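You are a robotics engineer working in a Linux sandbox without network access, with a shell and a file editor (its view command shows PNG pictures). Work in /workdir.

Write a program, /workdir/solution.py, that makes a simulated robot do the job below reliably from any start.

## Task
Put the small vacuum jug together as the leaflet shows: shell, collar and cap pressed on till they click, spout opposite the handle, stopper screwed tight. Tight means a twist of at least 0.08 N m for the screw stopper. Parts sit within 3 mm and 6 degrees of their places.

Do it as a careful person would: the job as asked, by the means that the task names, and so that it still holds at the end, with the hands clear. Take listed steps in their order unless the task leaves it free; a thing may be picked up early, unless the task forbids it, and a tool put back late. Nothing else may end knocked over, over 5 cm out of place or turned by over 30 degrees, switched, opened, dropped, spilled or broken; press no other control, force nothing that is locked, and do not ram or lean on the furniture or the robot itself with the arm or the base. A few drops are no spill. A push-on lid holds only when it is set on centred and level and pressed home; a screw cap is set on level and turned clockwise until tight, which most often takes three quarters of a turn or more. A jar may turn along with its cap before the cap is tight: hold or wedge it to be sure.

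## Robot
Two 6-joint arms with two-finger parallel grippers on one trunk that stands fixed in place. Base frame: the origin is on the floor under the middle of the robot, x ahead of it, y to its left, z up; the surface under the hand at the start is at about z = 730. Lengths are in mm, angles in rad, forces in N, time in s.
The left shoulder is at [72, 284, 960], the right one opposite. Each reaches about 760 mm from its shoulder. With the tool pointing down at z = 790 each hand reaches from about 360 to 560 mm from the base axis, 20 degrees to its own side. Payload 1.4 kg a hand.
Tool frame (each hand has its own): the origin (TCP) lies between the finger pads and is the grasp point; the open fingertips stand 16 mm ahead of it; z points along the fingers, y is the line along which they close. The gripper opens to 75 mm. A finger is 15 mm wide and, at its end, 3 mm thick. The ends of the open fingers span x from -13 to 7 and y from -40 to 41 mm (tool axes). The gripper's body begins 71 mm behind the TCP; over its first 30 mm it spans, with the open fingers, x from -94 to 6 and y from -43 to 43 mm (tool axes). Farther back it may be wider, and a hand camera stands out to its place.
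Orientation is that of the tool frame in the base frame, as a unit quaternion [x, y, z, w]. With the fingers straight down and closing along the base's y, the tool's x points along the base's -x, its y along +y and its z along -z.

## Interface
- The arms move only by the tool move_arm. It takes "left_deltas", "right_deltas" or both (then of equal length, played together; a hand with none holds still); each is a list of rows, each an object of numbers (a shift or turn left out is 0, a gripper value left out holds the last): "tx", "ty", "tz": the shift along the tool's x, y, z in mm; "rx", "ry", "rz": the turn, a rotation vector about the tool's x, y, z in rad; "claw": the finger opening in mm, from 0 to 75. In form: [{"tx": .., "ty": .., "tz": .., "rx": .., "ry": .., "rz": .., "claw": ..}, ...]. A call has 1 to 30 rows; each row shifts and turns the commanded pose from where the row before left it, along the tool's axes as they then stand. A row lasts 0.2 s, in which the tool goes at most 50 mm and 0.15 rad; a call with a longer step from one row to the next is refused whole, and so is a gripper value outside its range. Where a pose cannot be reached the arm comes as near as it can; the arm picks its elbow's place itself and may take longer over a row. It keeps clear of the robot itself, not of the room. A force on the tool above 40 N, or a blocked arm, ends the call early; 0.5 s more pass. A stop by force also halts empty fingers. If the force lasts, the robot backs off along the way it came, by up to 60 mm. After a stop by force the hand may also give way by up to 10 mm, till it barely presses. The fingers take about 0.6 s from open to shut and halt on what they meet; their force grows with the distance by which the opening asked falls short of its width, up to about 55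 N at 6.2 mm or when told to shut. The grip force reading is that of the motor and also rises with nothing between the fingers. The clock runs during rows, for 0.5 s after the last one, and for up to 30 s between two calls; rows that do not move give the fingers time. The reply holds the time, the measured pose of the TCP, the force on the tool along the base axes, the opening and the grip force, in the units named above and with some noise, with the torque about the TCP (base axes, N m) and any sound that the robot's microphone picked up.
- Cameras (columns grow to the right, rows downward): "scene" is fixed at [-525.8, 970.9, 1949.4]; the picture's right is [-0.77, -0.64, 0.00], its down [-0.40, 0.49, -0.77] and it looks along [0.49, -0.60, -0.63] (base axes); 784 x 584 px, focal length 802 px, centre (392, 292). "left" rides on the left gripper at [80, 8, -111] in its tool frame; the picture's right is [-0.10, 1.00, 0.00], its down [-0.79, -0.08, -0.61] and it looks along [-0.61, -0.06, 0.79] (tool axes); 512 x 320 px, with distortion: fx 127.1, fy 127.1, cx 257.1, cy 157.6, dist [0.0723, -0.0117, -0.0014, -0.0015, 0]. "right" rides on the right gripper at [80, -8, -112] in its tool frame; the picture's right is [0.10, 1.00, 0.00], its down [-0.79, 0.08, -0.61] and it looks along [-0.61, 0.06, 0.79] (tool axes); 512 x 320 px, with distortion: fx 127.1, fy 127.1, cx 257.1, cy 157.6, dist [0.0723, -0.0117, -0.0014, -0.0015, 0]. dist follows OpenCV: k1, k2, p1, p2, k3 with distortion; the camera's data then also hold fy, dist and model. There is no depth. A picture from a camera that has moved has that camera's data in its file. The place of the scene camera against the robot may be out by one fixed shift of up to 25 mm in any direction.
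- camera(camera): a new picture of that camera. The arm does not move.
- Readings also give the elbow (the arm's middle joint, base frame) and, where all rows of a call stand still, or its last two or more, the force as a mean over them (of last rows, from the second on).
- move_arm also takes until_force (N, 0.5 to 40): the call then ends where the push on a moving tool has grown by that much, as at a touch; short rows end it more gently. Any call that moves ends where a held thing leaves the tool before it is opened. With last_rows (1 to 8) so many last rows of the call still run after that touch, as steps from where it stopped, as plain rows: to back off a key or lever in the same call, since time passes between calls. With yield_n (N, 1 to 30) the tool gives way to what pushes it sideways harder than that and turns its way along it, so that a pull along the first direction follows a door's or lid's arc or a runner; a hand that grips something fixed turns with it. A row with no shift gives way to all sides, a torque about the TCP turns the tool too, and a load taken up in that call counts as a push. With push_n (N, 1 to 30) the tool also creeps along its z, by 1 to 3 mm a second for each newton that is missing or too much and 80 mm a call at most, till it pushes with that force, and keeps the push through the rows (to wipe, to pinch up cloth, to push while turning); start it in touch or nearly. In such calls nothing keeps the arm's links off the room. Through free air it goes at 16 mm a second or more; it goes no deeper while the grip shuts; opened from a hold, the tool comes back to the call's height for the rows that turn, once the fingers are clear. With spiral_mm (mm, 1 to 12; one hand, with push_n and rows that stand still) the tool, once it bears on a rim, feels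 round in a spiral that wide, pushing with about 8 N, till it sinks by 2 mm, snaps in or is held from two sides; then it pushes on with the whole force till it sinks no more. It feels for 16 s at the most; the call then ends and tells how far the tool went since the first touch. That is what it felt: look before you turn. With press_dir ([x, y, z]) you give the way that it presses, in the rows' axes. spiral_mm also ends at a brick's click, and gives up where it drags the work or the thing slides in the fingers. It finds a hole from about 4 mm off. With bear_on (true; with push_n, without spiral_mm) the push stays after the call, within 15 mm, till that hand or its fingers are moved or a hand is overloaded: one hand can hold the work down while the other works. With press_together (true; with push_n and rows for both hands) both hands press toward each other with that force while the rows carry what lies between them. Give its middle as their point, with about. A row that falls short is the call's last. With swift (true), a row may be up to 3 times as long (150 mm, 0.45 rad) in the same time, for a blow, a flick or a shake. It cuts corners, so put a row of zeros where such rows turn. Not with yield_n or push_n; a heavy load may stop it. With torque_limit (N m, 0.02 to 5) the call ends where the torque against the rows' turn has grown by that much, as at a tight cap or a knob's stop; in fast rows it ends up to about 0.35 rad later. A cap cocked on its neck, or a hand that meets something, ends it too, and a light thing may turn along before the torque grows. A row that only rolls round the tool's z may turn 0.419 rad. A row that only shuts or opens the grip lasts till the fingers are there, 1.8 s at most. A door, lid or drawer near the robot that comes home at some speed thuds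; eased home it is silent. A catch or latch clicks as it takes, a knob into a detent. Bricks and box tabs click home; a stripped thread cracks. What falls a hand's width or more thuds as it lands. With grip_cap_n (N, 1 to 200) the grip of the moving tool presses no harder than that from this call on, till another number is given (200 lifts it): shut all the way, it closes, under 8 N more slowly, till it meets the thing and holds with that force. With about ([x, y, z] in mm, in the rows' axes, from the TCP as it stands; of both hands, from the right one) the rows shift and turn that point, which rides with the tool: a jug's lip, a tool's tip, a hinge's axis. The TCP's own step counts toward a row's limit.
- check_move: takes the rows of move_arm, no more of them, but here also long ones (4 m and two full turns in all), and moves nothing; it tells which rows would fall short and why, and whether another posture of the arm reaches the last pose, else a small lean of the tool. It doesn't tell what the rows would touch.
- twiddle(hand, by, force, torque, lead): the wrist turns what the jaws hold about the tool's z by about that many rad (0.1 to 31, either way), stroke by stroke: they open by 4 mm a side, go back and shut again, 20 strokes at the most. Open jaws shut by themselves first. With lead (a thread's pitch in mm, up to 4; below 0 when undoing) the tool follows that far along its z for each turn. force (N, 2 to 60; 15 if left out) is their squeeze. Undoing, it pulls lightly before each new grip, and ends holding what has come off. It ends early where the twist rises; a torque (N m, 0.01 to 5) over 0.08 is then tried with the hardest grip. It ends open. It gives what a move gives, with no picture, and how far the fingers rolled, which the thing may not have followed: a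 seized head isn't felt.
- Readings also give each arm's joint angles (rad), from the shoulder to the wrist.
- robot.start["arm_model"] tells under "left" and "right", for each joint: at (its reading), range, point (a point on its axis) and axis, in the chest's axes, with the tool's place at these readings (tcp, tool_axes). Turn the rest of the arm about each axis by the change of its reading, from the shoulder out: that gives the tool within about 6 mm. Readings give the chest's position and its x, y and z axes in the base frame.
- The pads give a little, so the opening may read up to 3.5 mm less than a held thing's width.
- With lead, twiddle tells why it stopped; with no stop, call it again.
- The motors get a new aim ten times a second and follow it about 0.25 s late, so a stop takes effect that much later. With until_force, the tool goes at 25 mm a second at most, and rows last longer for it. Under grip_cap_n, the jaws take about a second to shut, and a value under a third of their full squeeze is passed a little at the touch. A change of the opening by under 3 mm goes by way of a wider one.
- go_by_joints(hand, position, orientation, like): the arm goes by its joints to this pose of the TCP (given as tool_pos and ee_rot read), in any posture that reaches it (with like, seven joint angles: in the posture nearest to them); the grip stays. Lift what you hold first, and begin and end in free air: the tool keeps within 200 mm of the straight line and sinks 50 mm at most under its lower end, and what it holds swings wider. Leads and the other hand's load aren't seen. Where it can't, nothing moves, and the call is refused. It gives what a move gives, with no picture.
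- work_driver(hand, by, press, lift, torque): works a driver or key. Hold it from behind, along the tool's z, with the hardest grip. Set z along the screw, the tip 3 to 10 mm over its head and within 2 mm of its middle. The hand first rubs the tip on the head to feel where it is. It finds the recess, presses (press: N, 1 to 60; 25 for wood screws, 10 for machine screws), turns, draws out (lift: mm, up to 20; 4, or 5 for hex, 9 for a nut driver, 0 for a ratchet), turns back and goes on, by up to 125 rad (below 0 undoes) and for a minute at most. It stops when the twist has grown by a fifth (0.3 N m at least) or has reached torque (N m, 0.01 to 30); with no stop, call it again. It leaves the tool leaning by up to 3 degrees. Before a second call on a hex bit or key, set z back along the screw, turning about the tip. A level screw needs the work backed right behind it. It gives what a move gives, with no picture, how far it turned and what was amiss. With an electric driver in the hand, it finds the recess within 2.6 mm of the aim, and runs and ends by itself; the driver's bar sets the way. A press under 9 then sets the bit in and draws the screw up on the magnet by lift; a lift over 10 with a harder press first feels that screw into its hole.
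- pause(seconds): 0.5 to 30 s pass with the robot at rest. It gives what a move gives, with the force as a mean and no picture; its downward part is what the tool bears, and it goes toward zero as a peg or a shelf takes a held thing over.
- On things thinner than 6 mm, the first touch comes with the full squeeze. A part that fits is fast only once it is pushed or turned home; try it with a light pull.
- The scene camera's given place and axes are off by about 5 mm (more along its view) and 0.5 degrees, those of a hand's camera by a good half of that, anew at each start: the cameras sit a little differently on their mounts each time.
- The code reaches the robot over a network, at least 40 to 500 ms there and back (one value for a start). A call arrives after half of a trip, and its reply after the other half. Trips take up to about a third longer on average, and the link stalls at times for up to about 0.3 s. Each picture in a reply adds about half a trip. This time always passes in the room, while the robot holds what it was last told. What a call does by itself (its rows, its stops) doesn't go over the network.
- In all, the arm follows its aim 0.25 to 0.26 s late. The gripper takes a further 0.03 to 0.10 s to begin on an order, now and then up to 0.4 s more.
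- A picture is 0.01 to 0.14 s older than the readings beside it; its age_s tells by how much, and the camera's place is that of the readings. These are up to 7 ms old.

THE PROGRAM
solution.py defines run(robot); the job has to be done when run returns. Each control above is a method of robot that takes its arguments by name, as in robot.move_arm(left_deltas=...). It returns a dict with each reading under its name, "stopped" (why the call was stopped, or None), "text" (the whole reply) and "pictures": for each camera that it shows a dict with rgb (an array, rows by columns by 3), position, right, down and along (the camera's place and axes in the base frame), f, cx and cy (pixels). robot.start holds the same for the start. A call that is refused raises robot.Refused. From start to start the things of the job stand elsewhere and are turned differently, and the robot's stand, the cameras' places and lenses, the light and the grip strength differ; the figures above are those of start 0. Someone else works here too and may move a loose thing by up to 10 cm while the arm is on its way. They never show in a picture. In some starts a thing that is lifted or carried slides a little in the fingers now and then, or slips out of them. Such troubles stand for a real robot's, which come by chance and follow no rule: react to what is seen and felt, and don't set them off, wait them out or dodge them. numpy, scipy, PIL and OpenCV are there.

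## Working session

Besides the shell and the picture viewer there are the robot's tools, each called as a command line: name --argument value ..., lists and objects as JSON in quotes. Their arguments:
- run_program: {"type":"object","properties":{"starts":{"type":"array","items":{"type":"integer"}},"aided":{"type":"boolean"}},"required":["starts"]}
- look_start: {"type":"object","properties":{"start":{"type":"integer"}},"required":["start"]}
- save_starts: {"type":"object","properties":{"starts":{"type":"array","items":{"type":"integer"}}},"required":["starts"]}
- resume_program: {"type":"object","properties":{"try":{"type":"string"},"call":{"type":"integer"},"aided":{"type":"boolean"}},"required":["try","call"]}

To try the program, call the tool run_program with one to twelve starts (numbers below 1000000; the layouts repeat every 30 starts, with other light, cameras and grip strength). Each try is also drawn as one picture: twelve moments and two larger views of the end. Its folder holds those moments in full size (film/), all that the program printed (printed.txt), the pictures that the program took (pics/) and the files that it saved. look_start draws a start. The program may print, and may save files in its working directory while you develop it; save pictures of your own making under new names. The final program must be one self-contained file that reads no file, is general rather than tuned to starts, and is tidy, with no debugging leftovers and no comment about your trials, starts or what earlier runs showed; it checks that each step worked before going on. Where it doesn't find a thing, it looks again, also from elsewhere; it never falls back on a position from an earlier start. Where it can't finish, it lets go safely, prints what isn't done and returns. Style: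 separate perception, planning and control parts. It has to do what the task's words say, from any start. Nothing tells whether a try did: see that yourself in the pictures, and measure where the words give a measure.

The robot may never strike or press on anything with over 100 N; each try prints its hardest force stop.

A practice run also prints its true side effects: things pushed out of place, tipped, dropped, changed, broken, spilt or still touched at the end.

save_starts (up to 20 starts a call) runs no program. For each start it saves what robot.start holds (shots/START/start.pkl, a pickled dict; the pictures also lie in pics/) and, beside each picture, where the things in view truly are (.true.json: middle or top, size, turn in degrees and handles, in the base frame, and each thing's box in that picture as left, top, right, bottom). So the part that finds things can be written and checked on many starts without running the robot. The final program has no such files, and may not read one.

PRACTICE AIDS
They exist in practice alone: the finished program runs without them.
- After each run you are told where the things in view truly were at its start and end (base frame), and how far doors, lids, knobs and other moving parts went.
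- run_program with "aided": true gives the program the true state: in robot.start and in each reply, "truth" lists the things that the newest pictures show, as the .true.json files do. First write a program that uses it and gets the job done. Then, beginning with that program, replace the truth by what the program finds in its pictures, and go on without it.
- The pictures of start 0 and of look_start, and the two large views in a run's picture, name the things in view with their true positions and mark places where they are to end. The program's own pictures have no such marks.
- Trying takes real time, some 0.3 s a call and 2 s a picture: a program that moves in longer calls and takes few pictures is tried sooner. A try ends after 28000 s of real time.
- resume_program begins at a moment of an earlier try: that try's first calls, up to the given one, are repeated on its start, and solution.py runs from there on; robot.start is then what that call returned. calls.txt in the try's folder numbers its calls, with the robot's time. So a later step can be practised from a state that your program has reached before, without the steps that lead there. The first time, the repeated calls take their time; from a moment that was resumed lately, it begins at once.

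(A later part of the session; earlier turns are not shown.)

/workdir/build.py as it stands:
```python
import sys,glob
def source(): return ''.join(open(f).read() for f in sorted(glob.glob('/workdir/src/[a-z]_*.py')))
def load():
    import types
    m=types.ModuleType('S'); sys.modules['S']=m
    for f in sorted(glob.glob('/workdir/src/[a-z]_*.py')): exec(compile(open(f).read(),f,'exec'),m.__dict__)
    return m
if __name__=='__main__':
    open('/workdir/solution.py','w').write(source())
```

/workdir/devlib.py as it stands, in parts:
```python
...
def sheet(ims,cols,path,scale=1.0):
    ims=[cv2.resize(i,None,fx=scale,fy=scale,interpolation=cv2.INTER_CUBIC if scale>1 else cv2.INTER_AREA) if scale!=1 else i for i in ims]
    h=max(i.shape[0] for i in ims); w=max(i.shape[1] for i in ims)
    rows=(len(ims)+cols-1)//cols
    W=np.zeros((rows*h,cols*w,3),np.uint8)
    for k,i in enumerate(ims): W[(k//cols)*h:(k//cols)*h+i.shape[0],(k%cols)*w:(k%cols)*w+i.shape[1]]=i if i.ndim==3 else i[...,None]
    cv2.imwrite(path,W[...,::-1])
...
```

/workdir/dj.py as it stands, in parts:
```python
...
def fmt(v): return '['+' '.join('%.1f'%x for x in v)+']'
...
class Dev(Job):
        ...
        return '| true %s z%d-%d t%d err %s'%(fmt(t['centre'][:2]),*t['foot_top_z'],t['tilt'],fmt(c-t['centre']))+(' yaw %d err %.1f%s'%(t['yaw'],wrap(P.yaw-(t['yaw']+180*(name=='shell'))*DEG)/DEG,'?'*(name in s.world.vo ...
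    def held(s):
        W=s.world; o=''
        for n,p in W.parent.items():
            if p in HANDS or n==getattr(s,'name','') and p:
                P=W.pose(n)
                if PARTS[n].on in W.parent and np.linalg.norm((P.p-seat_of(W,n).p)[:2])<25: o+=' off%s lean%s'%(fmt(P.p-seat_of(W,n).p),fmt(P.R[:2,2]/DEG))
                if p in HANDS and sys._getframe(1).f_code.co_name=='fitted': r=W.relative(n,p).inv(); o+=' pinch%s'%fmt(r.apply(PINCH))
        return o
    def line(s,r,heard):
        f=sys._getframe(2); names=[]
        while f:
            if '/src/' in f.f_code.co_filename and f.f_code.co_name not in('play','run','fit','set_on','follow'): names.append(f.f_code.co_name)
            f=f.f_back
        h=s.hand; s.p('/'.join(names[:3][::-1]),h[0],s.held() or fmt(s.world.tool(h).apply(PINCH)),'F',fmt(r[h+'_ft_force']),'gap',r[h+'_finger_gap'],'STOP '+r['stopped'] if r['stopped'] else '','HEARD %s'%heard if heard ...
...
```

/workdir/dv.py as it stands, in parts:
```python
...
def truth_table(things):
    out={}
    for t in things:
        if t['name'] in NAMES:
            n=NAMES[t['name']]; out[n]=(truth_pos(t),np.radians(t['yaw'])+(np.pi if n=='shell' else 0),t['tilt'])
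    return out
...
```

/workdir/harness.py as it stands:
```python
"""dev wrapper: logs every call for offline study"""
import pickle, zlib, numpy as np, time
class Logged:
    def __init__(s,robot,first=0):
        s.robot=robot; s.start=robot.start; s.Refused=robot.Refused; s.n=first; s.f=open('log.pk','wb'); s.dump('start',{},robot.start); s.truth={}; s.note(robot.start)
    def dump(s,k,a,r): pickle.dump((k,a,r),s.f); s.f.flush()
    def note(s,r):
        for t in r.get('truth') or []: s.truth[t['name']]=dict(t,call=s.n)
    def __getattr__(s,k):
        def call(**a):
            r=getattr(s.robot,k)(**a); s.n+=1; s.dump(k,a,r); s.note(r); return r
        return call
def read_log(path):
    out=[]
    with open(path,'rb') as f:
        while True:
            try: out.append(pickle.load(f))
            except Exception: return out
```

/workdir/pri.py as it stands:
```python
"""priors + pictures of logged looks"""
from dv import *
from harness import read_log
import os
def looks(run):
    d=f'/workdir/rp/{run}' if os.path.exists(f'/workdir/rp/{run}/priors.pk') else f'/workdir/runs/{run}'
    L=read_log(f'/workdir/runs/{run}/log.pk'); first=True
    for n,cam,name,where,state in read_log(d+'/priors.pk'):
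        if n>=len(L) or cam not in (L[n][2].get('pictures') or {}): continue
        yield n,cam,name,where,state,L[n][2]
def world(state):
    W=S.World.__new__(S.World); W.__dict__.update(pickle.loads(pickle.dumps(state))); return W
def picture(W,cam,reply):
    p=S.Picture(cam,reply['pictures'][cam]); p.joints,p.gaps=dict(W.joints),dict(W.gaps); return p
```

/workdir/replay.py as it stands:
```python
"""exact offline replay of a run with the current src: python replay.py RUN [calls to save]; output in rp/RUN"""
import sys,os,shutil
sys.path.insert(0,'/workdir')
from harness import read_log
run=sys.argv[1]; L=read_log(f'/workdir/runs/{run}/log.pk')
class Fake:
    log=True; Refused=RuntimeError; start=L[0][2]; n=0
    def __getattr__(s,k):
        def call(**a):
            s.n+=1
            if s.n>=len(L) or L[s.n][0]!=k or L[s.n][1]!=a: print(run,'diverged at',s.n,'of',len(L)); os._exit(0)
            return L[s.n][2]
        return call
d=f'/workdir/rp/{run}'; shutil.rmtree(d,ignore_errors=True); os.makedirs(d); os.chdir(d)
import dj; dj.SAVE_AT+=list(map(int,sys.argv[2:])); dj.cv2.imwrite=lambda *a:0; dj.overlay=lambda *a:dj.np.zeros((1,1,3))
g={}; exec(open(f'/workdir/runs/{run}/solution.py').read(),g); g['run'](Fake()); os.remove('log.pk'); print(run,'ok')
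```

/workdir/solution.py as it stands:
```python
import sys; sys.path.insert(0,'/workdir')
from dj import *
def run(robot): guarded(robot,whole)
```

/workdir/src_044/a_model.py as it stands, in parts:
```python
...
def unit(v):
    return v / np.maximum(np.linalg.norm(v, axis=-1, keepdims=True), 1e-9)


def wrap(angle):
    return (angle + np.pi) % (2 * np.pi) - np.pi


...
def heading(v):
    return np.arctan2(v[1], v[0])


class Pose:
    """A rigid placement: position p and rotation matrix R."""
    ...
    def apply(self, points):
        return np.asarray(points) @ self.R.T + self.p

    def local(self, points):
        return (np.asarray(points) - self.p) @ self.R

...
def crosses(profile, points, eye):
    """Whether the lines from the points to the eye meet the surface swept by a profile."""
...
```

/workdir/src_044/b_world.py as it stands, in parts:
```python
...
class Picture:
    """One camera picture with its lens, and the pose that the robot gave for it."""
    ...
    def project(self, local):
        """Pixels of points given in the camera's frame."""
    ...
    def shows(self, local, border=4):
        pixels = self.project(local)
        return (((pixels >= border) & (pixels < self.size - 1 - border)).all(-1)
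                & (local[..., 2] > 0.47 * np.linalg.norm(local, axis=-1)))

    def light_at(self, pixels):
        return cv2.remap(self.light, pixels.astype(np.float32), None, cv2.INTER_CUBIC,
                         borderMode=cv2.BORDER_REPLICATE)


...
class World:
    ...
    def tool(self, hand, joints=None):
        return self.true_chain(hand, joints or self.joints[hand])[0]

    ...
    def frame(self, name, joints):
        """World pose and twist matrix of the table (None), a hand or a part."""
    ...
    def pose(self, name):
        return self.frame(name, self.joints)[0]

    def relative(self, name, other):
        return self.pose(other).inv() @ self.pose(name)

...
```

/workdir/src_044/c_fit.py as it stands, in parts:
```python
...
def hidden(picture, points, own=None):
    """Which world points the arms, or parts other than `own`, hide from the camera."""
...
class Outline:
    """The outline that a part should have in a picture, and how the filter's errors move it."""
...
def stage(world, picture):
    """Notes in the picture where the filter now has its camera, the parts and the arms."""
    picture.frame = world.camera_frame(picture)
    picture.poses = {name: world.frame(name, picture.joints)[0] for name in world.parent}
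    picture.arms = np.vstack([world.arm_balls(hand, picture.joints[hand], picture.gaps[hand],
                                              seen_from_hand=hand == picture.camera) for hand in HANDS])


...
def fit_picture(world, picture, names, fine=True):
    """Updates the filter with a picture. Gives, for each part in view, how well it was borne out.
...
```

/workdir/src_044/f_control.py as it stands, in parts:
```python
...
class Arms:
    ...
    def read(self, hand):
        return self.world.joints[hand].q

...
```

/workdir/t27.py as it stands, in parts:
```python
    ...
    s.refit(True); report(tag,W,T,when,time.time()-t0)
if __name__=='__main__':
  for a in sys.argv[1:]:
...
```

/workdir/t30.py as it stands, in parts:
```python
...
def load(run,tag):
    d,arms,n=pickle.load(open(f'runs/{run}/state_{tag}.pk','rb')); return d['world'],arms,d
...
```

View /workdir/v/a.png

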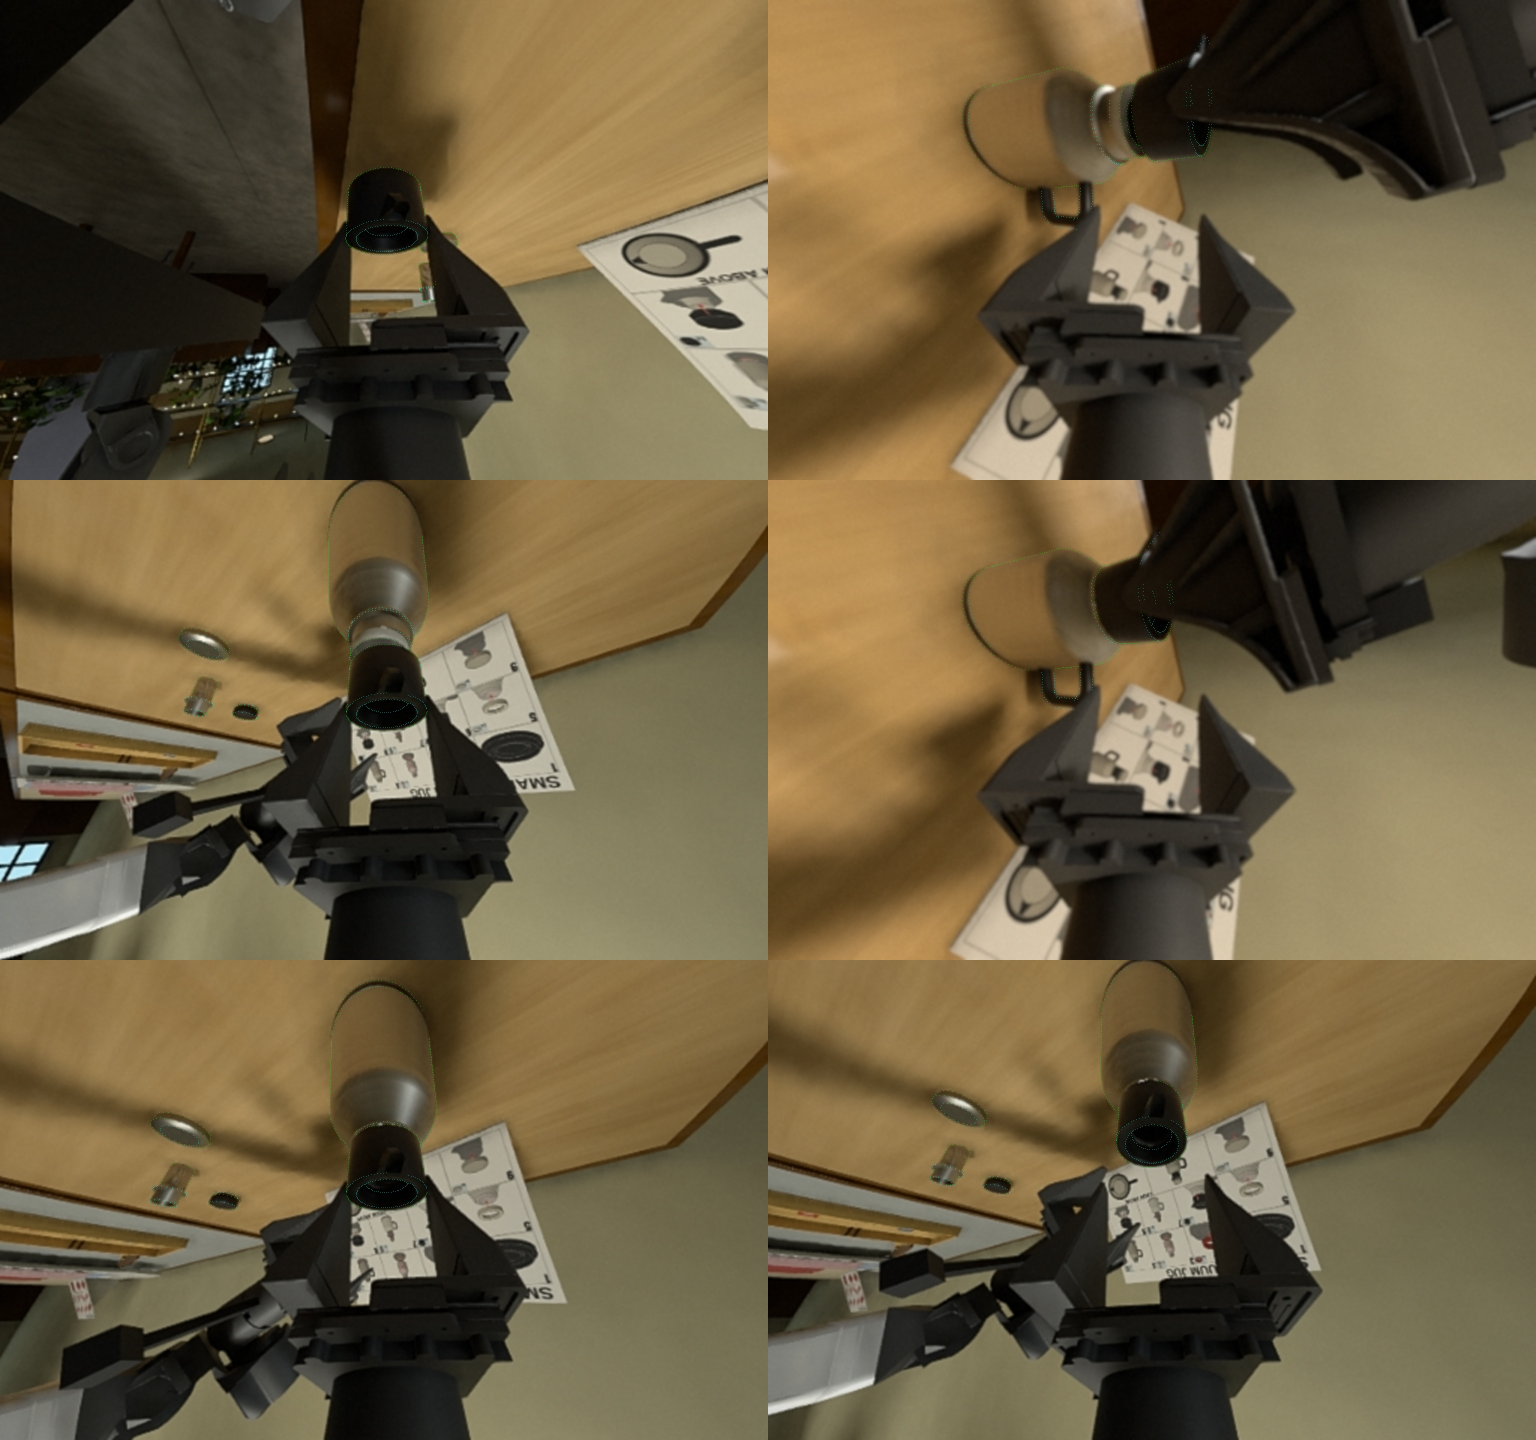

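```bash
cd /workdir; cat /tmp/bash_jobs.1000/ed401ddefe74/stdout | tail -2; cat > t41.py <<'EOF'
"""crops of the held collar at the hover, holder and observer"""
from pri import *
from S import *
import sys
ims=[]
for s in (126,133,134,136,138,141,142,143,146,149):
    run=f'044_start{s}'; k=0
    for n,cam,name,where,state,r in looks(run):
        if name!='collar' or 'bring' not in where: continue
        W=world(state); pic=picture(W,cam,r); fit_picture(W,pic,list(W.parent)); stage(W,pic)
        P=W.pose('collar'); u,v=pic.project(pic.frame[0].local(P.apply(UP*30))).astype(int); h=50
        c=np.pad(pic.rgb,((h,h),(h,h),(0,0)))[v:v+2*h,u:u+2*h]
        c=cv2.resize((255*np.clip(c/110,0,1)**.7).astype('u1'),(300,300),interpolation=cv2.INTER_CUBIC)
        o=Outline(pic,'collar',P,body=False,lug=True)
        for p in (o.pixels-[u-h,v-h]+.5)*3-.5: cv2.circle(c,tuple(np.round(p).astype(int)),0,(0,255,0),-1)
        cv2.putText(c,'%d %d %s'%(s,n,'hold' if cam==W.parent['collar'] else 'obs'),(2,12),0,.45,(255,0,0))
        ims.append(c); k+=1
        if k==2: break
sheet(ims,5 if 0 else 4,'v/a.png')
EOF
rm -f v/a.png; OMP_NUM_THREADS=1 python t41.py
```

```text
Trouble with the stopper: the collar does not sit in its place
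044_start149 ok
```

View /workdir/v/a.png

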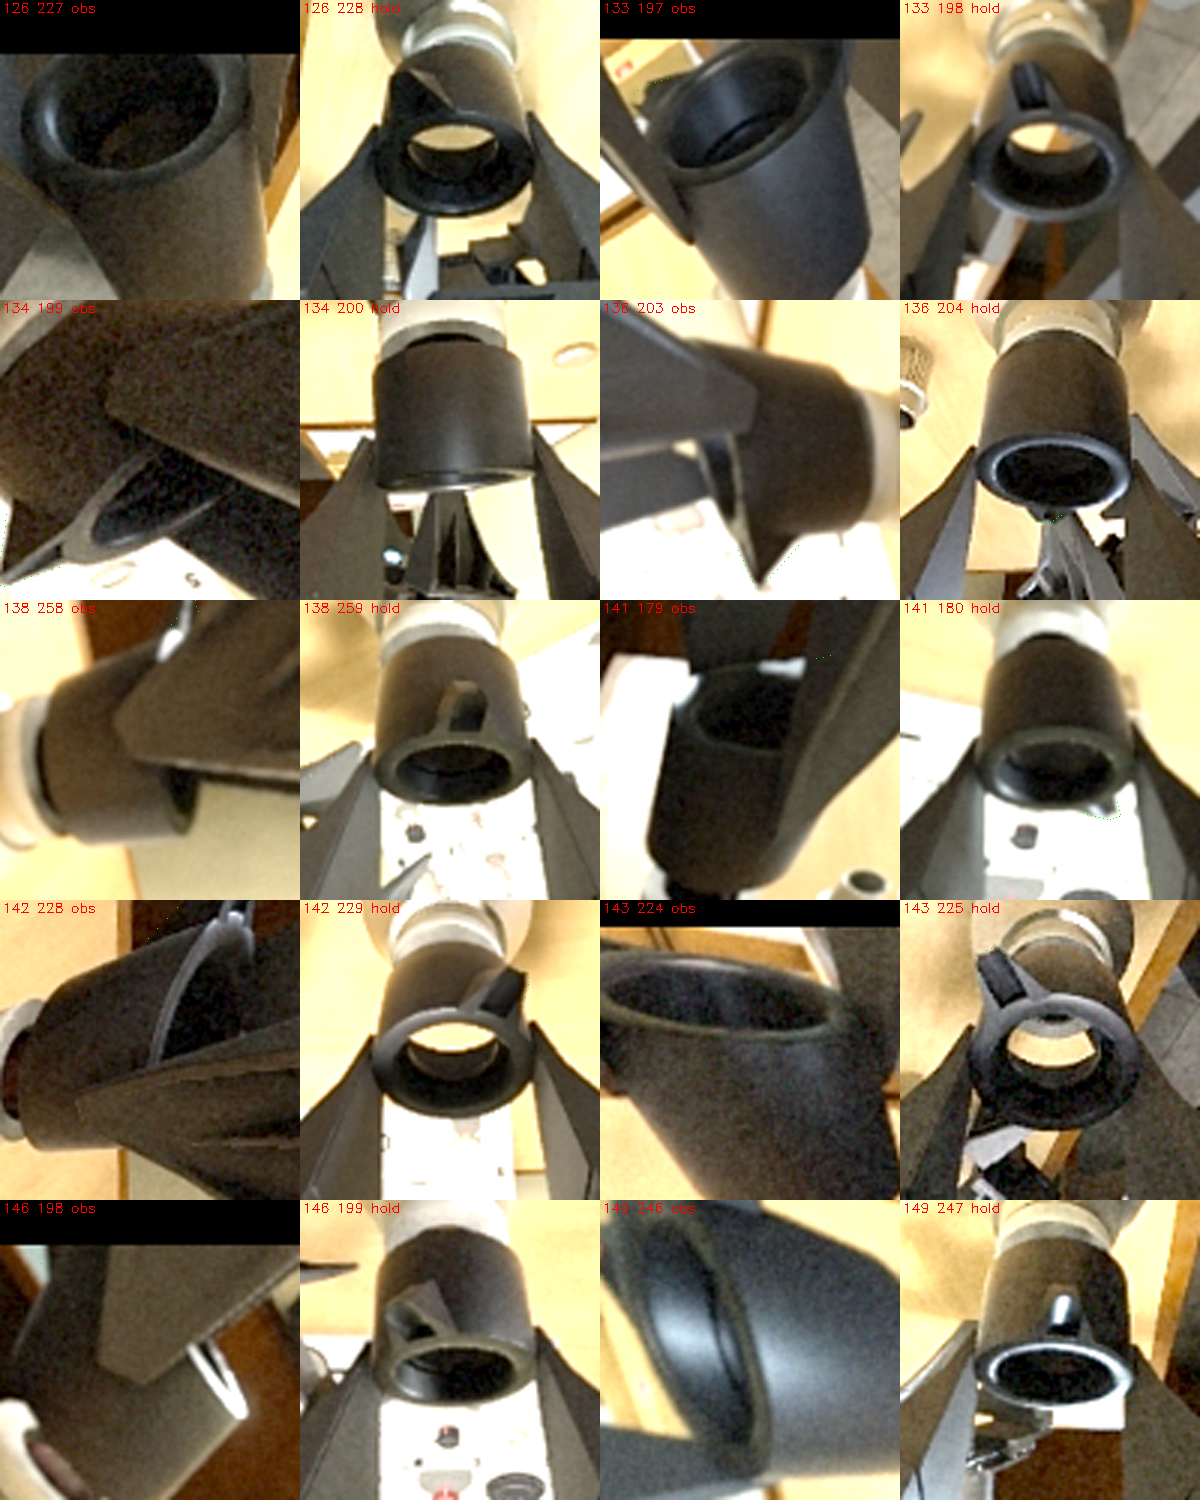

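```bash
cd /workdir; cat > t42.py <<'EOF'
"""dataset of collar looks: (run,n,cam,where,held_by_cam,picture,pose,true yaw)"""
from pri import *
from S import *
out=[]
for s in (126,133,134,136,138,141,142,143,146,149):
    run=f'044_start{s}'; ni=0
    for n,cam,name,where,state,r in looks(run):
        T=truth_table(r.get('truth') or [])
        if cam=='scene' or 'collar' not in T or 'collar' not in state['parent']: continue
        if name=='infuser':
            ni+=1
            if ni>40: continue
        W=world(state); pic=picture(W,cam,r); v=fit_picture(W,pic,list(W.parent)); stage(W,pic)
        if v.get('collar',(0,0))[0]<.3: continue
        P=W.pose('collar')
        out.append(dict(s=s,n=n,cam=cam,where=where,name=name,parent=W.parent['collar'],data=r['pictures'][cam],frame=pic.frame[0],poses=pic.poses,arms=pic.arms,pose=P,yaw=T['collar'][1],tilt=T['collar'][2],shell=T.get('shell')))
pickle.dump(out,open('collar.pk','wb')); print(len(out))
EOF
OMP_NUM_THREADS=1 python t42.py; cat > t43.py <<'EOF'
from dv import *
from S import *
D=pickle.load(open('collar.pk','rb'))
def pic_of(d):
    p=Picture(d['cam'],d['data']); p.frame=(d['frame'],np.zeros((6,1))); p.poses=d['poses']; p.arms=d['arms']; return p
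def true_pose(d): P=d['pose']; return P@Pose(R=rot(UP*wrap(d['yaw']-P.yaw)))
if __name__=='__main__':
  ims=[]; last=None
  for d in D:
    P=true_pose(d); eye=P.local(d['frame'].p)
    if np.linalg.norm(eye)>200 or d['name']!='collar' or d['parent'] not in (d['cam'],None): continue
    key=(d['s'],d['parent'],'take' in d['where'],round(eye[2]/30))
    if key==last: continue
    last=key
    pic=pic_of(d); x,y=np.mgrid[56:14:-.2,22:-22:-.2]
    im=cv2.remap(pic.rgb,pic.project(d['frame'].local(P.apply(np.stack([x,y,0*x+41],-1)))).astype('f4'),None,cv2.INTER_CUBIC)
    im=(255*np.clip(im/110,0,1)**.7).astype('u1')
    for a,b in ((27.5,10.5),(27.5,-10.5),(46,3),(46,-3),(30,4.5),(30,-4.5)): cv2.circle(im,(int((22-b)*5),int((56-a)*5)),1,(0,255,0),-1)
    cv2.putText(im,'%d/%d a%d e%d'%(d['s'],d['n'],heading(eye)/DEG,np.arctan2(eye[2]-41,np.hypot(*eye[:2]))/DEG),(2,12),0,.45,(255,0,0)); ims.append(im)
  print(len(ims)); sheet(ims[:42],7,'v/a.png')
EOF
rm -f v/a.png; python t43.py
```

```text
232
51
```

View /workdir/v/a.png

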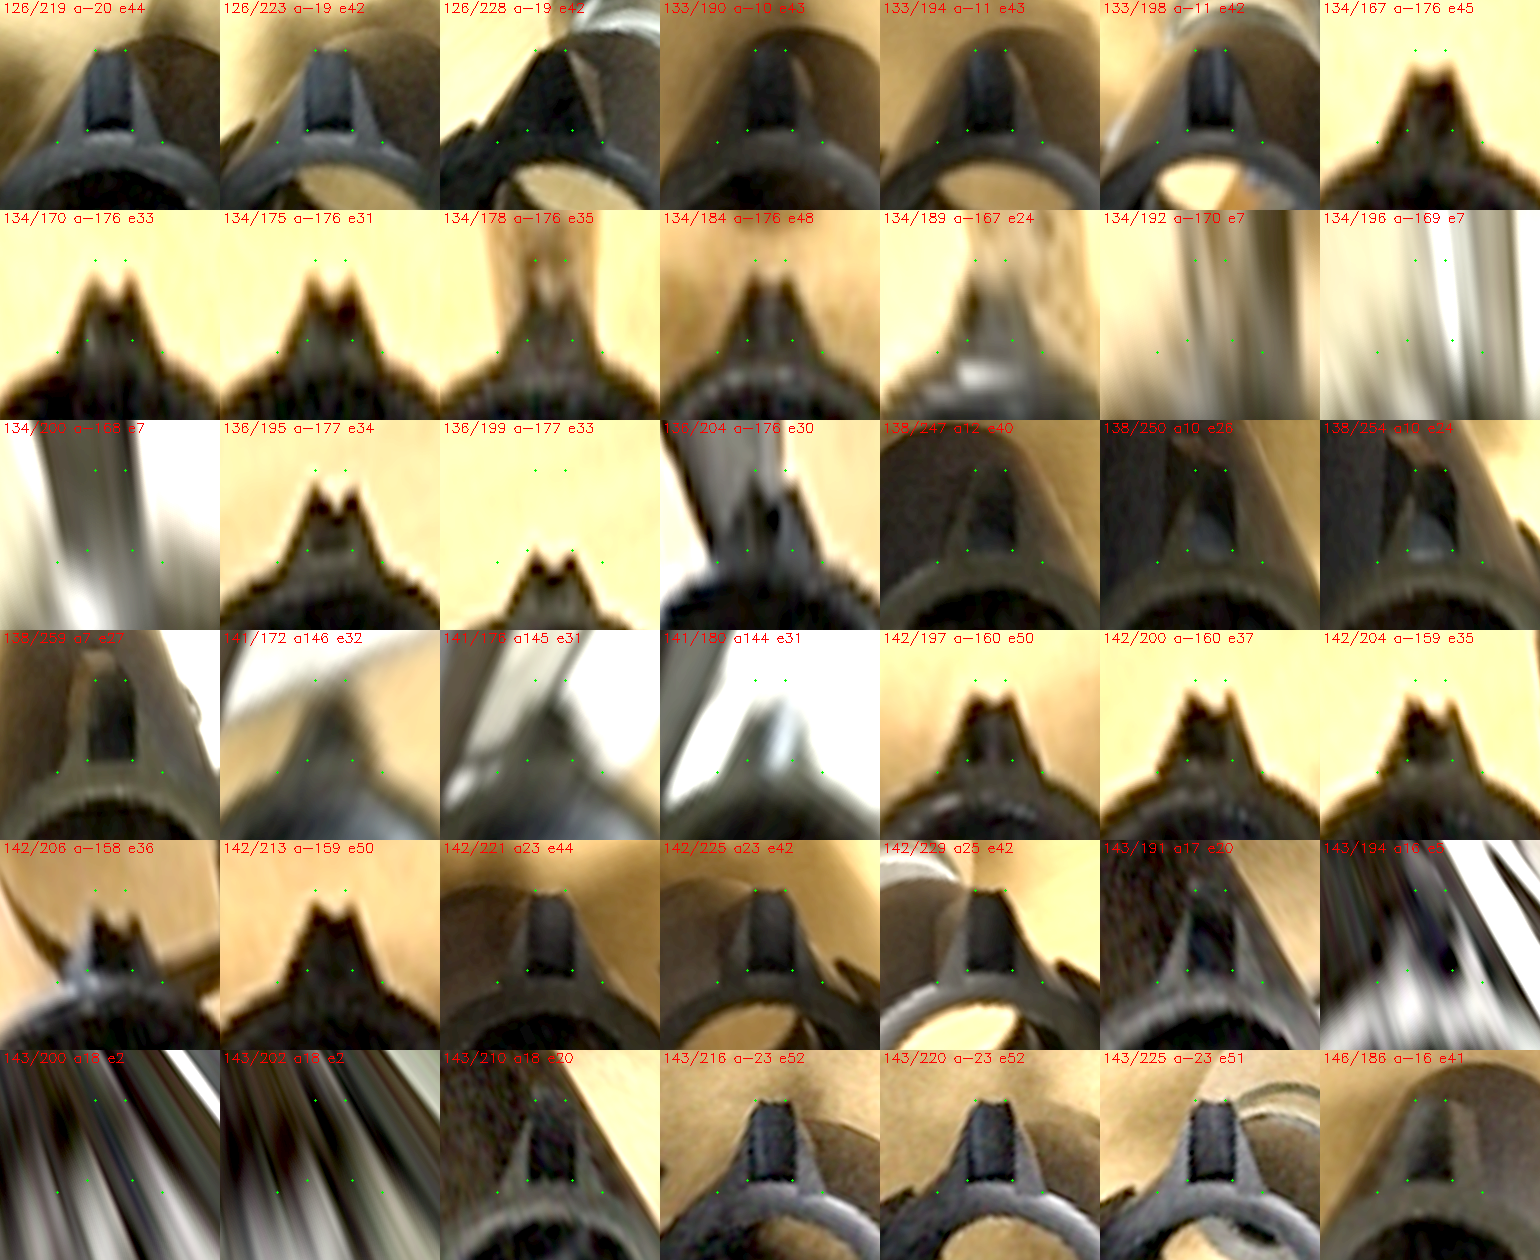

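```bash
cd /workdir; grep -E "HEARD" runs/044_start146/out.txt | cut -c1-150; sed -n '/^\[431\]/,/^\[445\]/p' runs/044_start146/out.txt | cut -c1-170 | grep -v "#stroke"; grep -E "HEARD" runs/044_start149/out.txt | cut -c1-60 | paste - <(grep -E "HEARD" runs/044_start149/out.txt | grep -oE "HEARD.*") | sed 's/off\[.*\t/ /'
```

```text
[141] step/press/sway l  off[-0.5 1.1 -0.9] lean[0.3 -0.1] F [-0.9 0.4 4.5] gap 49.9  HEARD ['snap']
[215] sink/glide/sway l  off[-0.2 0.3 1.0] lean[0.2 -0.2] F [2.3 -1.0 2.7] gap 57.8  HEARD ['snap']
[354] step/screw/stroke l  off[0.0 -0.2 4.3] lean[-0.0 0.1] F [5.5 -1.6 5.9] gap 52.6  HEARD ['pop']
[442] press_shoulder/glide/sway r  off[-0.1 0.3 0.1] lean[0.1 0.0] F [-1.6 -1.8 1.3] gap 74.8  HEARD ['snap']
[477] step/press/sway l  off[-0.1 -0.3 -0.7] lean[-0.1 0.2] F [-1.4 0.7 12.6] gap 57.9  HEARD ['snap']
[431] screw/stroke/fingers l  off[-0.2 -0.5 0.9] lean[0.0 0.2] F [1.5 -1.0 0.6] gap 74.5  
[432] insist/step/screw l  off[-0.2 -0.5 0.9] lean[0.0 0.2] F [0.2 0.4 -2.6] gap 74.5  
[433]   look left stop 0.82/0.7 coll 0.62/0.4 shel 0.67/0.4  off[-0.1 0.2 0.1] lean[0.3 -0.0] | true [360.0 235.0] z909-936 t0 err [-4.1 2.7 -0.3]
[434]   look right stop 0.92/0.6 coll 0.69/0.5 shel 0.72/0.4  off[-0.2 0.3 0.3] lean[0.1 -0.0] | true [360.0 235.0] z909-936 t0 err [-4.0 2.7 -0.1]
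[435] mend/press_shoulder/fingers r  off[-0.1 0.2 0.0] lean[0.0 -0.0] F [1.8 1.2 0.8] gap 74.5  
[436] go/park/travel l  off[-0.1 0.2 0.0] lean[0.0 -0.0] F [2.7 1.0 3.2] gap 74.5  
[437] press_shoulder/go/travel r  off[-0.1 0.2 0.0] lean[0.0 -0.0] F [0.3 0.7 -1.3] gap 74.5  
[438] press_shoulder/go/travel r  off[-0.1 0.2 0.0] lean[0.0 -0.0] F [-0.6 0.1 2.1] gap 74.5  
[439]   look right stop 0.86/0.6 coll 0.67/0.6 shel 0.70/0.2  off[-0.1 0.3 0.1] lean[0.1 0.0] | true [360.0 235.0] z909-936 t0 err [-3.9 2.7 -0.4]
[440] press_shoulder/settle/sway r  off[-0.1 0.3 0.1] lean[0.1 0.0] F [-0.2 -0.6 0.2] gap 74.5  
[441] press_shoulder/settle/sway r  off[-0.1 0.3 0.1] lean[0.1 0.0] F [0.1 1.3 -0.6] gap 74.5  
[442] press_shoulder/glide/sway r  off[-0.1 0.3 0.1] lean[0.1 0.0] F [-1.6 -1.8 1.3] gap 74.8  HEARD ['snap']
[443] mend/press_shoulder/relax r  off[-0.1 0.3 0.1] lean[0.1 0.0] F [-0.3 0.4 0.5] gap 74.8  
[444] press_shoulder/glide/sway r  off[-0.1 0.3 0.1] lean[0.1 0.0] F [-0.9 -0.6 -1.9] gap 74.5  
[445]   look scene stop 0.73/0.2 foot 0.95/0.2 cap 0.91/0.6 coll 0.81/0.5 shel 0.82/0.5  | true [411.0 -41.0] z730-745 t0 err [-3.3 2.6 0.8]
[154] step/press/sway l   HEARD ['snap']
[271] sink/glide/sway r   HEARD ['snap']
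[352] stroke/settle/sway l   HEARD ['pop']
[353] stroke/settle/sway l   HEARD ['pop']
[356] screw/stroke/fingers l   HEARD ['snap']
[373] stroke/settle/sway l   HEARD ['pop']
[380] insist/recover/free_hands l   HEARD ['snap']
[432] stroke/settle/sway l   HEARD ['pop']
[437] screw/stroke/fingers l   HEARD ['snap']
[451] insist/step/screw l   HEARD ['pop']
[459] screw/stroke/fingers l   HEARD ['snap']
[888] step/screw/stroke l   HEARD ['pop']
[889] step/screw/stroke l   HEARD ['snap']
[896] step/screw/stroke l   HEARD ['pop']
[897] step/screw/stroke l   HEARD ['snap']
[923] press_again/grip/line r   HEARD ['snap']
[926] grip/settle/sway r   HEARD ['pop']
[965] press_shoulder/press/sway r   HEARD ['snap']
[1077] press_again/press/sway l   HEARD ['pop']
[1092] press_shoulder/glide/sway r   HEARD ['snap']
[1124] press_again/press/sway r   HEARD ['pop']
[1136] press_shoulder/glide/sway r   HEARD ['snap']
[1167] press_again/press/sway l   HEARD ['pop']
```

```bash
cd /workdir; cat > t44.py <<'EOF'
from t43 import *
import sys
RAILS=[((30.5,4.4,41),(43.5,4.0,39.8)),((29.5,9.8,41),(44.5,4.6,39.7))]
turns=np.arange(-18,19)*DEG
def scan(pic,pose,rails=RAILS,half=0.9,k=0.12,pol=0.5):
    cam=pic.frame[0]
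    pts=np.concatenate([np.linspace(a,b,10)*[1,s,1] for a,b in rails for s in (-1,1)])
    out=np.concatenate([np.tile(unit(np.cross(np.subtract(b,a),UP))*[1,1,0]*[-1,-s,0],(10,1)) for a,b in rails for s in (-1,1)])
    R=Rotation.from_rotvec(turns[:,None]*UP).as_matrix()
    X=np.einsum('tij,snj->stni',R,np.stack([pts-half*out,pts+half*out]))
    px=pic.project(cam.local(pose.apply(X.reshape(-1,3)))).reshape(2,-1,2)
    a,b=np.maximum(pic.light_at(px),0).reshape(2,len(turns),-1,3)
    d=(b-a)/(a+b+0.012)
    d=d.reshape(len(turns),4,10,3)
    m=np.linalg.norm(d.mean(2),axis=-1)/1.73
    return m
def summary(f,sel,**k):
    E=[]
    for d,pic,P in sel:
        m=scan(pic,P,**k); sc=f(m); b=sc.argmax(); riv=sc[np.abs(turns-turns[b])>4.5*DEG].max()
        E.append((turns[b]/DEG,sc[b],sc[b]-riv))
    return np.array(E)
sel=[]
for d in D:
    P=true_pose(d); eye=P.local(d['frame'].p); e=np.arctan2(eye[2]-41,np.hypot(*eye[:2]))/DEG
    if np.linalg.norm(eye)<200 and e>17 and d['parent'] in (d['cam'],None) and d['name']=='collar' and not (d['s']==136 and d['n']==199): d['e']=e; d['a']=heading(eye)/DEG; sel.append((d,pic_of(d),P))
if __name__=='__main__':
  print(len(sel))
  for half in (.7,1.0,1.4):
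    for nm,f in (('lin',lambda m:m.sum(1)),('sat.1',lambda m:(m/(m+.1)).sum(1)),('sat.25',lambda m:(m/(m+.25)).sum(1)),('sqrt',lambda m:np.sqrt(m).sum(1))):
        E=summary(f,sel,half=half); print(half,nm,'mean %.1f sd %.1f'%(E[:,0].mean(),E[:,0].std()),'>2:',(abs(E[:,0])>2.1).sum(),'>4:',(abs(E[:,0])>4.1).sum())
  E=summary(lambda m:(m/(m+.1)).sum(1),sel,half=1.0)
  print(' | '.join('%d/%d a%d e%d: %d %.1f %.2f'%(d['s'],d['n'],d['a'],d['e'],*e) for (d,_,_),e in zip(sel,E) if abs(e[0])>2.1 or e[2]<.15))
EOF
OMP_NUM_THREADS=1 python t44.py
```

```text
65
0.7 lin mean -0.8 sd 7.0 >2: 18 >4: 17
0.7 sat.1 mean -0.9 sd 6.7 >2: 16 >4: 15
0.7 sat.25 mean -0.5 sd 7.0 >2: 18 >4: 17
0.7 sqrt mean -0.3 sd 7.2 >2: 18 >4: 18
1.0 lin mean -0.5 sd 6.8 >2: 18 >4: 17
1.0 sat.1 mean -0.7 sd 6.8 >2: 17 >4: 16
1.0 sat.25 mean -0.3 sd 7.2 >2: 19 >4: 18
1.0 sqrt mean -0.4 sd 7.3 >2: 19 >4: 18
1.4 lin mean -0.2 sd 7.7 >2: 23 >4: 21
1.4 sat.1 mean -0.4 sd 7.4 >2: 22 >4: 18
1.4 sat.25 mean 0.0 sd 7.7 >2: 21 >4: 20
1.4 sqrt mean 0.1 sd 7.8 >2: 22 >4: 21
133/190 a-10 e43: 18 1.5 0.25 | 133/194 a-11 e43: 2 1.9 0.08 | 133/198 a-11 e42: 14 2.3 0.08 | 133/202 a-11 e42: 2 2.2 0.01 | 133/210 a-11 e42: 2 2.4 0.02 | 134/175 a-176 e31: 2 3.0 0.07 | 134/189 a-167 e24: -3 2.7 0.29 | 136/204 a-176 e30: -1 2.4 0.09 | 136/207 a-177 e30: 0 2.6 0.10 | 138/247 a12 e40: -18 1.9 0.42 | 138/250 a10 e26: -16 1.8 0.47 | 138/254 a10 e24: -14 2.1 0.44 | 138/259 a7 e27: -17 2.3 0.25 | 138/262 a8 e27: -16 2.4 0.29 | 138/275 a7 e27: -14 2.3 0.40 | 141/180 a144 e31: -6 2.9 0.17 | 141/184 a143 e33: 14 2.8 0.06 | 141/192 a144 e33: -5 2.8 0.14 | 142/206 a-158 e36: -2 2.7 0.10 | 143/210 a18 e20: -17 2.5 0.20 | 146/189 a-16 e28: 14 2.0 0.09 | 146/193 a-17 e25: 6 2.2 0.35 | 146/199 a-18 e26: 9 2.4 0.12 | 146/203 a-17 e25: 0 2.7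 0.15 | 146/217 a-17 e26: 0 2.5 0.01 | 149/251 a3 e27: -2 2.3 0.05 | 149/273 a3 e27: 6 2.5 0.26
```

```bash
cd /workdir; sed -i "s#def load():#def load():\n    import os; SRC=os.environ.get('SRC','src')#; s#for f in sorted(glob.glob('/workdir/src/\[a-z\]_\*.py')): exec#for f in sorted(glob.glob(f'/workdir/{SRC}/[a-z]_*.py')): exec#" build.py; cat build.py
python - <<'EOF'
s=open('dj.py').read()
s=s.replace("o+=' pinch%s'%fmt(r.apply(PINCH))","o+=' pinch%s'%fmt(r.apply(PINCH))+s.in_hand(n,p)")
s=s.replace("    def held(s):","""    def in_hand(s,n,p):
        W=s.world; t=[t for t in s.rb.truth.values() if NAMES.get(t['name'])==n and t['call']==s.rb.n]; T=W.tool(p); ax=W.relative(n,p).R[:,2]
        return ' {%s %d %.1f %.1f %s}'%(n[:4],np.degrees(np.arctan2(ax[0],-ax[2])),W.relative(n,p).inv().apply(PINCH)[2],(W.relative(n,p).p-PINCH)@np.cross(ax,[0,1,0]),'%.0f'%(wrap(t[0]['yaw']*DEG-heading(T.R[:,1]))/DEG) if t else '-')
    def held(s):""")
s=s.replace("if '/src/' in f.f_code.co_filename","if '/src' in f.f_code.co_filename")
open('dj.py','w').write(s)
EOF
export OMP_NUM_THREADS=1 OPENBLAS_NUM_THREADS=1 PRI="collar infuser" SRC=src_044
(cat jobs.txt | grep -v 149 | xargs -P2 -L1 timeout 500 python replay.py > rp.log 2>&1 &) ; sleep 2; echo started
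```

```text
import sys,glob
def source(): return ''.join(open(f).read() for f in sorted(glob.glob('/workdir/src/[a-z]_*.py')))
def load():
    import os; SRC=os.environ.get('SRC','src')
    import types
    m=types.ModuleType('S'); sys.modules['S']=m
    for f in sorted(glob.glob(f'/workdir/{SRC}/[a-z]_*.py')): exec(compile(open(f).read(),f,'exec'),m.__dict__)
    return m
if __name__=='__main__':
    open('/workdir/solution.py','w').write(source())
started
```

```bash
cd /workdir; cat > t45.py <<'EOF'
from t44 import *
def prep(pic,pose,rails=RAILS,half=1.0,N=8):
    cam=pic.frame[0]
    pts=np.concatenate([np.linspace(a,b,N)*[1,s,1] for a,b in rails for s in (-1,1)])
    out=np.concatenate([np.tile(unit(np.cross(np.subtract(b,a),UP))*[1,1,0]*[-1,-s,0],(N,1)) for a,b in rails for s in (-1,1)])
    out=out*np.sign(out[:,1]*pts[:,1])[:,None]
    R=Rotation.from_rotvec(turns[:,None]*UP).as_matrix()
    X=np.einsum('tij,snj->stni',R,np.stack([pts-half*out,pts+half*out])).reshape(-1,3)
    eye=pose.local(cam.p); sh=SHAPES['collar']
    on=crosses(sh.cover,X+200*unit(X-eye),eye).reshape(2,len(turns),4,N)
    inner=np.vstack([[0,1],[28,1],[28,40],[0,40]]).astype(float)
    deep=crosses(inner,X+200*unit(X-eye),eye).reshape(2,len(turns),4,N)
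    px=pic.project(cam.local(pose.apply(X))).reshape(2,-1,2)
    a,b=np.maximum(pic.light_at(px),0).reshape(2,len(turns),4,N,3)
    return (b-a)/(a+b+0.012),on.any(0),deep.all(0)
def report(tag,f,data,show=False):
    E=[]
    for x in data:
        sc=f(*x); b=sc.argmax(); riv=sc[np.abs(turns-turns[b])>4.5*DEG].max(); E.append((turns[b]/DEG,sc[b],sc[b]-riv))
    E=np.array(E); bad=abs(E[:,0])>3.1
    print(tag,'mean %.1f sd %.1f'%(E[~bad,0].mean(),E[~bad,0].std()),'bad',bad.sum(),'worst bad margin %.2f'%E[bad,2].max(initial=0),'good above it',(E[~bad,2]>E[bad,2].max(initial=0)).sum())
    if show: print(' | '.join('%d/%d a%d e%d: %d %.1f %.2f'%(d['s'],d['n'],d['a'],d['e'],*e) for (d,_,_),e in zip(sel,E) if abs(e[0])>3.1 or e[2]<.1))
if __name__=='__main__':
  for half in (.7,1.0):
    data=[prep(pic,P,half=half) for d,pic,P in sel]
    for k in (.08,.2):
      for neg in (1,.5,0):
        def f(d,on,deep):
            ok=(deep|~on)[...,None]
            e=d/(np.linalg.norm(d,axis=-1,keepdims=True)/1.73+k)*ok
            m=e.mean(2); return (np.linalg.norm(m,axis=-1)/1.73*np.where(m.sum(-1)>0,1,neg)).sum(1)
        report((half,k,neg),f,data,half==1 and k==.08 and neg==.5)
EOF
OMP_NUM_THREADS=1 python t45.py
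```

```text
(0.7, 0.08, 1) mean 0.0 sd 1.2 bad 2 worst bad margin 0.06 good above it 61
(0.7, 0.08, 0.5) mean 0.1 sd 1.1 bad 5 worst bad margin 0.51 good above it 36
(0.7, 0.08, 0) mean 0.1 sd 1.0 bad 11 worst bad margin 0.56 good above it 30
(0.7, 0.2, 1) mean 0.1 sd 1.1 bad 2 worst bad margin 0.10 good above it 55
(0.7, 0.2, 0.5) mean 0.1 sd 1.0 bad 5 worst bad margin 0.28 good above it 46
(0.7, 0.2, 0) mean 0.1 sd 1.0 bad 8 worst bad margin 0.37 good above it 35
(1.0, 0.08, 1) mean 0.0 sd 1.3 bad 4 worst bad margin 0.06 good above it 59
(1.0, 0.08, 0.5) mean 0.1 sd 1.1 bad 6 worst bad margin 0.49 good above it 37
138/250 a10 e26: -2 1.1 0.10 | 138/254 a10 e24: -2 1.5 0.10 | 146/199 a-18 e26: -5 1.4 0.02 | 149/247 a3 e27: 12 1.5 0.09 | 149/251 a3 e27: 13 1.6 0.43 | 149/263 a3 e27: 11 1.6 0.23 | 149/269 a3 e26: 11 1.6 0.49 | 149/273 a3 e27: 13 1.3 0.01
(1.0, 0.08, 0) mean 0.1 sd 1.0 bad 11 worst bad margin 0.64 good above it 26
(1.0, 0.2, 1) mean 0.1 sd 1.1 bad 2 worst bad margin 0.04 good above it 62
(1.0, 0.2, 0.5) mean 0.1 sd 1.0 bad 5 worst bad margin 0.36 good above it 41
(1.0, 0.2, 0) mean 0.1 sd 1.0 bad 10 worst bad margin 0.44 good above it 32
```

```bash
cd /workdir; cat > t46.py <<'EOF'
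from t45 import *
rows=[]
for d in D:
    P=true_pose(d); eye=P.local(d['frame'].p); e=np.arctan2(eye[2]-41,np.hypot(*eye[:2]))/DEG; r=np.linalg.norm(eye)
    if r<260 and e>12:
        pic=pic_of(d); hid=hidden(pic,P.apply(np.array([[32,9,41.5],[32,-9,41.5],[44,0,41.]])),'collar').any() or not pic.shows(d['frame'].local(P.apply([44,0,41.])))
        dd,on,deep=prep(pic,P,half=1.0); ee=dd/(np.linalg.norm(dd,axis=-1,keepdims=True)/1.73+.2)*(deep|~on)[...,None]
        sc=(np.linalg.norm(ee.mean(2),axis=-1)/1.73).sum(1); b=sc.argmax(); riv=sc[np.abs(turns-turns[b])>4.5*DEG].max()
        kind='hold' if d['parent']==d['cam'] else 'table' if d['parent'] is None else 'jug' if d['parent']=='shell' else 'obs'
        rows.append((kind,hid,d['s'],d['n'],r,e,heading(eye)/DEG,turns[b]/DEG,sc[b],sc[b]-riv,wrap(d['pose'].yaw-d['yaw'])/DEG))
for kind in ('hold','table','jug','obs'):
  for hid in (False,True):
    R=[r for r in rows if r[0]==kind and r[1]==hid]
    if not R: continue
    A=np.array([r[2:] for r in R]); bad=abs(A[:,5])>3.1
    print(kind,hid,len(R),'bad',bad.sum(),'sd %.1f'%A[~bad,5].std(),'ekf rms %.1f'%np.sqrt((A[:,8]**2).mean()),' | '.join('%d/%d r%d e%d a%d: %d %.1f %.2f'%tuple(a[:8]) for a in A[bad]))
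EOF
OMP_NUM_THREADS=1 python t46.py; cat rp.log
```

```text
hold False 45 bad 2 sd 1.1 ekf rms 2.6 149/247 r168 e27 a3: -6 1.2 0.04 | 149/273 r168 e27 a3: 6 1.3 0.04
table False 31 bad 0 sd 0.9 ekf rms 0.6 
jug False 70 bad 9 sd 1.4 ekf rms 3.8 126/254 r211 e53 a-18: 18 1.0 0.38 | 134/226 r183 e32 a-56: 4 1.6 0.53 | 138/280 r205 e26 a109: 16 1.4 0.09 | 138/343 r196 e14 a87: -17 0.6 0.06 | 138/350 r196 e13 a87: -16 0.8 0.14 | 138/359 r196 e13 a87: -18 0.8 0.12 | 138/365 r195 e12 a87: -18 0.7 0.06 | 146/222 r183 e18 a83: -12 1.3 0.24 | 146/266 r224 e15 a-55: 4 1.3 0.33
jug True 17 bad 9 sd 1.5 ekf rms 1.0 133/236 r204 e19 a-159: 5 0.9 0.16 | 134/258 r212 e14 a-129: 9 1.1 0.07 | 134/264 r212 e14 a-129: 4 1.1 0.03 | 141/219 r200 e12 a179: -18 0.4 0.13 | 141/227 r199 e12 a179: -12 0.4 0.03 | 141/233 r199 e12 a179: -18 0.5 0.12 | 142/276 r168 e13 a67: 18 0.3 0.06 | 143/266 r223 e17 a-179: -16 0.8 0.04 | 143/281 r224 e16 a-179: 17 0.8 0.04
obs False 19 bad 6 sd 1.3 ekf rms 1.9 133/197 r175 e19 a144: -5 1.3 0.42 | 133/201 r181 e20 a145: -6 1.5 0.12 | 134/219 r181 e32 a-56: 4 1.7 0.72 | 142/240 r240 e30 a95: -4 1.3 0.39 | 143/228 r188 e16 a139: -7 1.2 0.18 | 146/216 r182 e18 a83: -13 1.0 0.14
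obs True 11 bad 8 sd 0.9 ekf rms 4.5 126/227 r176 e25 a176: 7 0.4 0.15 | 126/231 r177 e25 a174: -8 0.9 0.03 | 138/274 r205 e26 a109: 16 1.3 0.14 | 141/183 r197 e25 a-155: 13 0.8 0.32 | 141/191 r219 e32 a-156: 18 0.8 0.40 | 142/228 r221 e19 a94: -5 1.0 0.21 | 142/232 r223 e22 a95: -6 1.1 0.33 | 143/224 r186 e14 a139: -7 1.0 0.06
```

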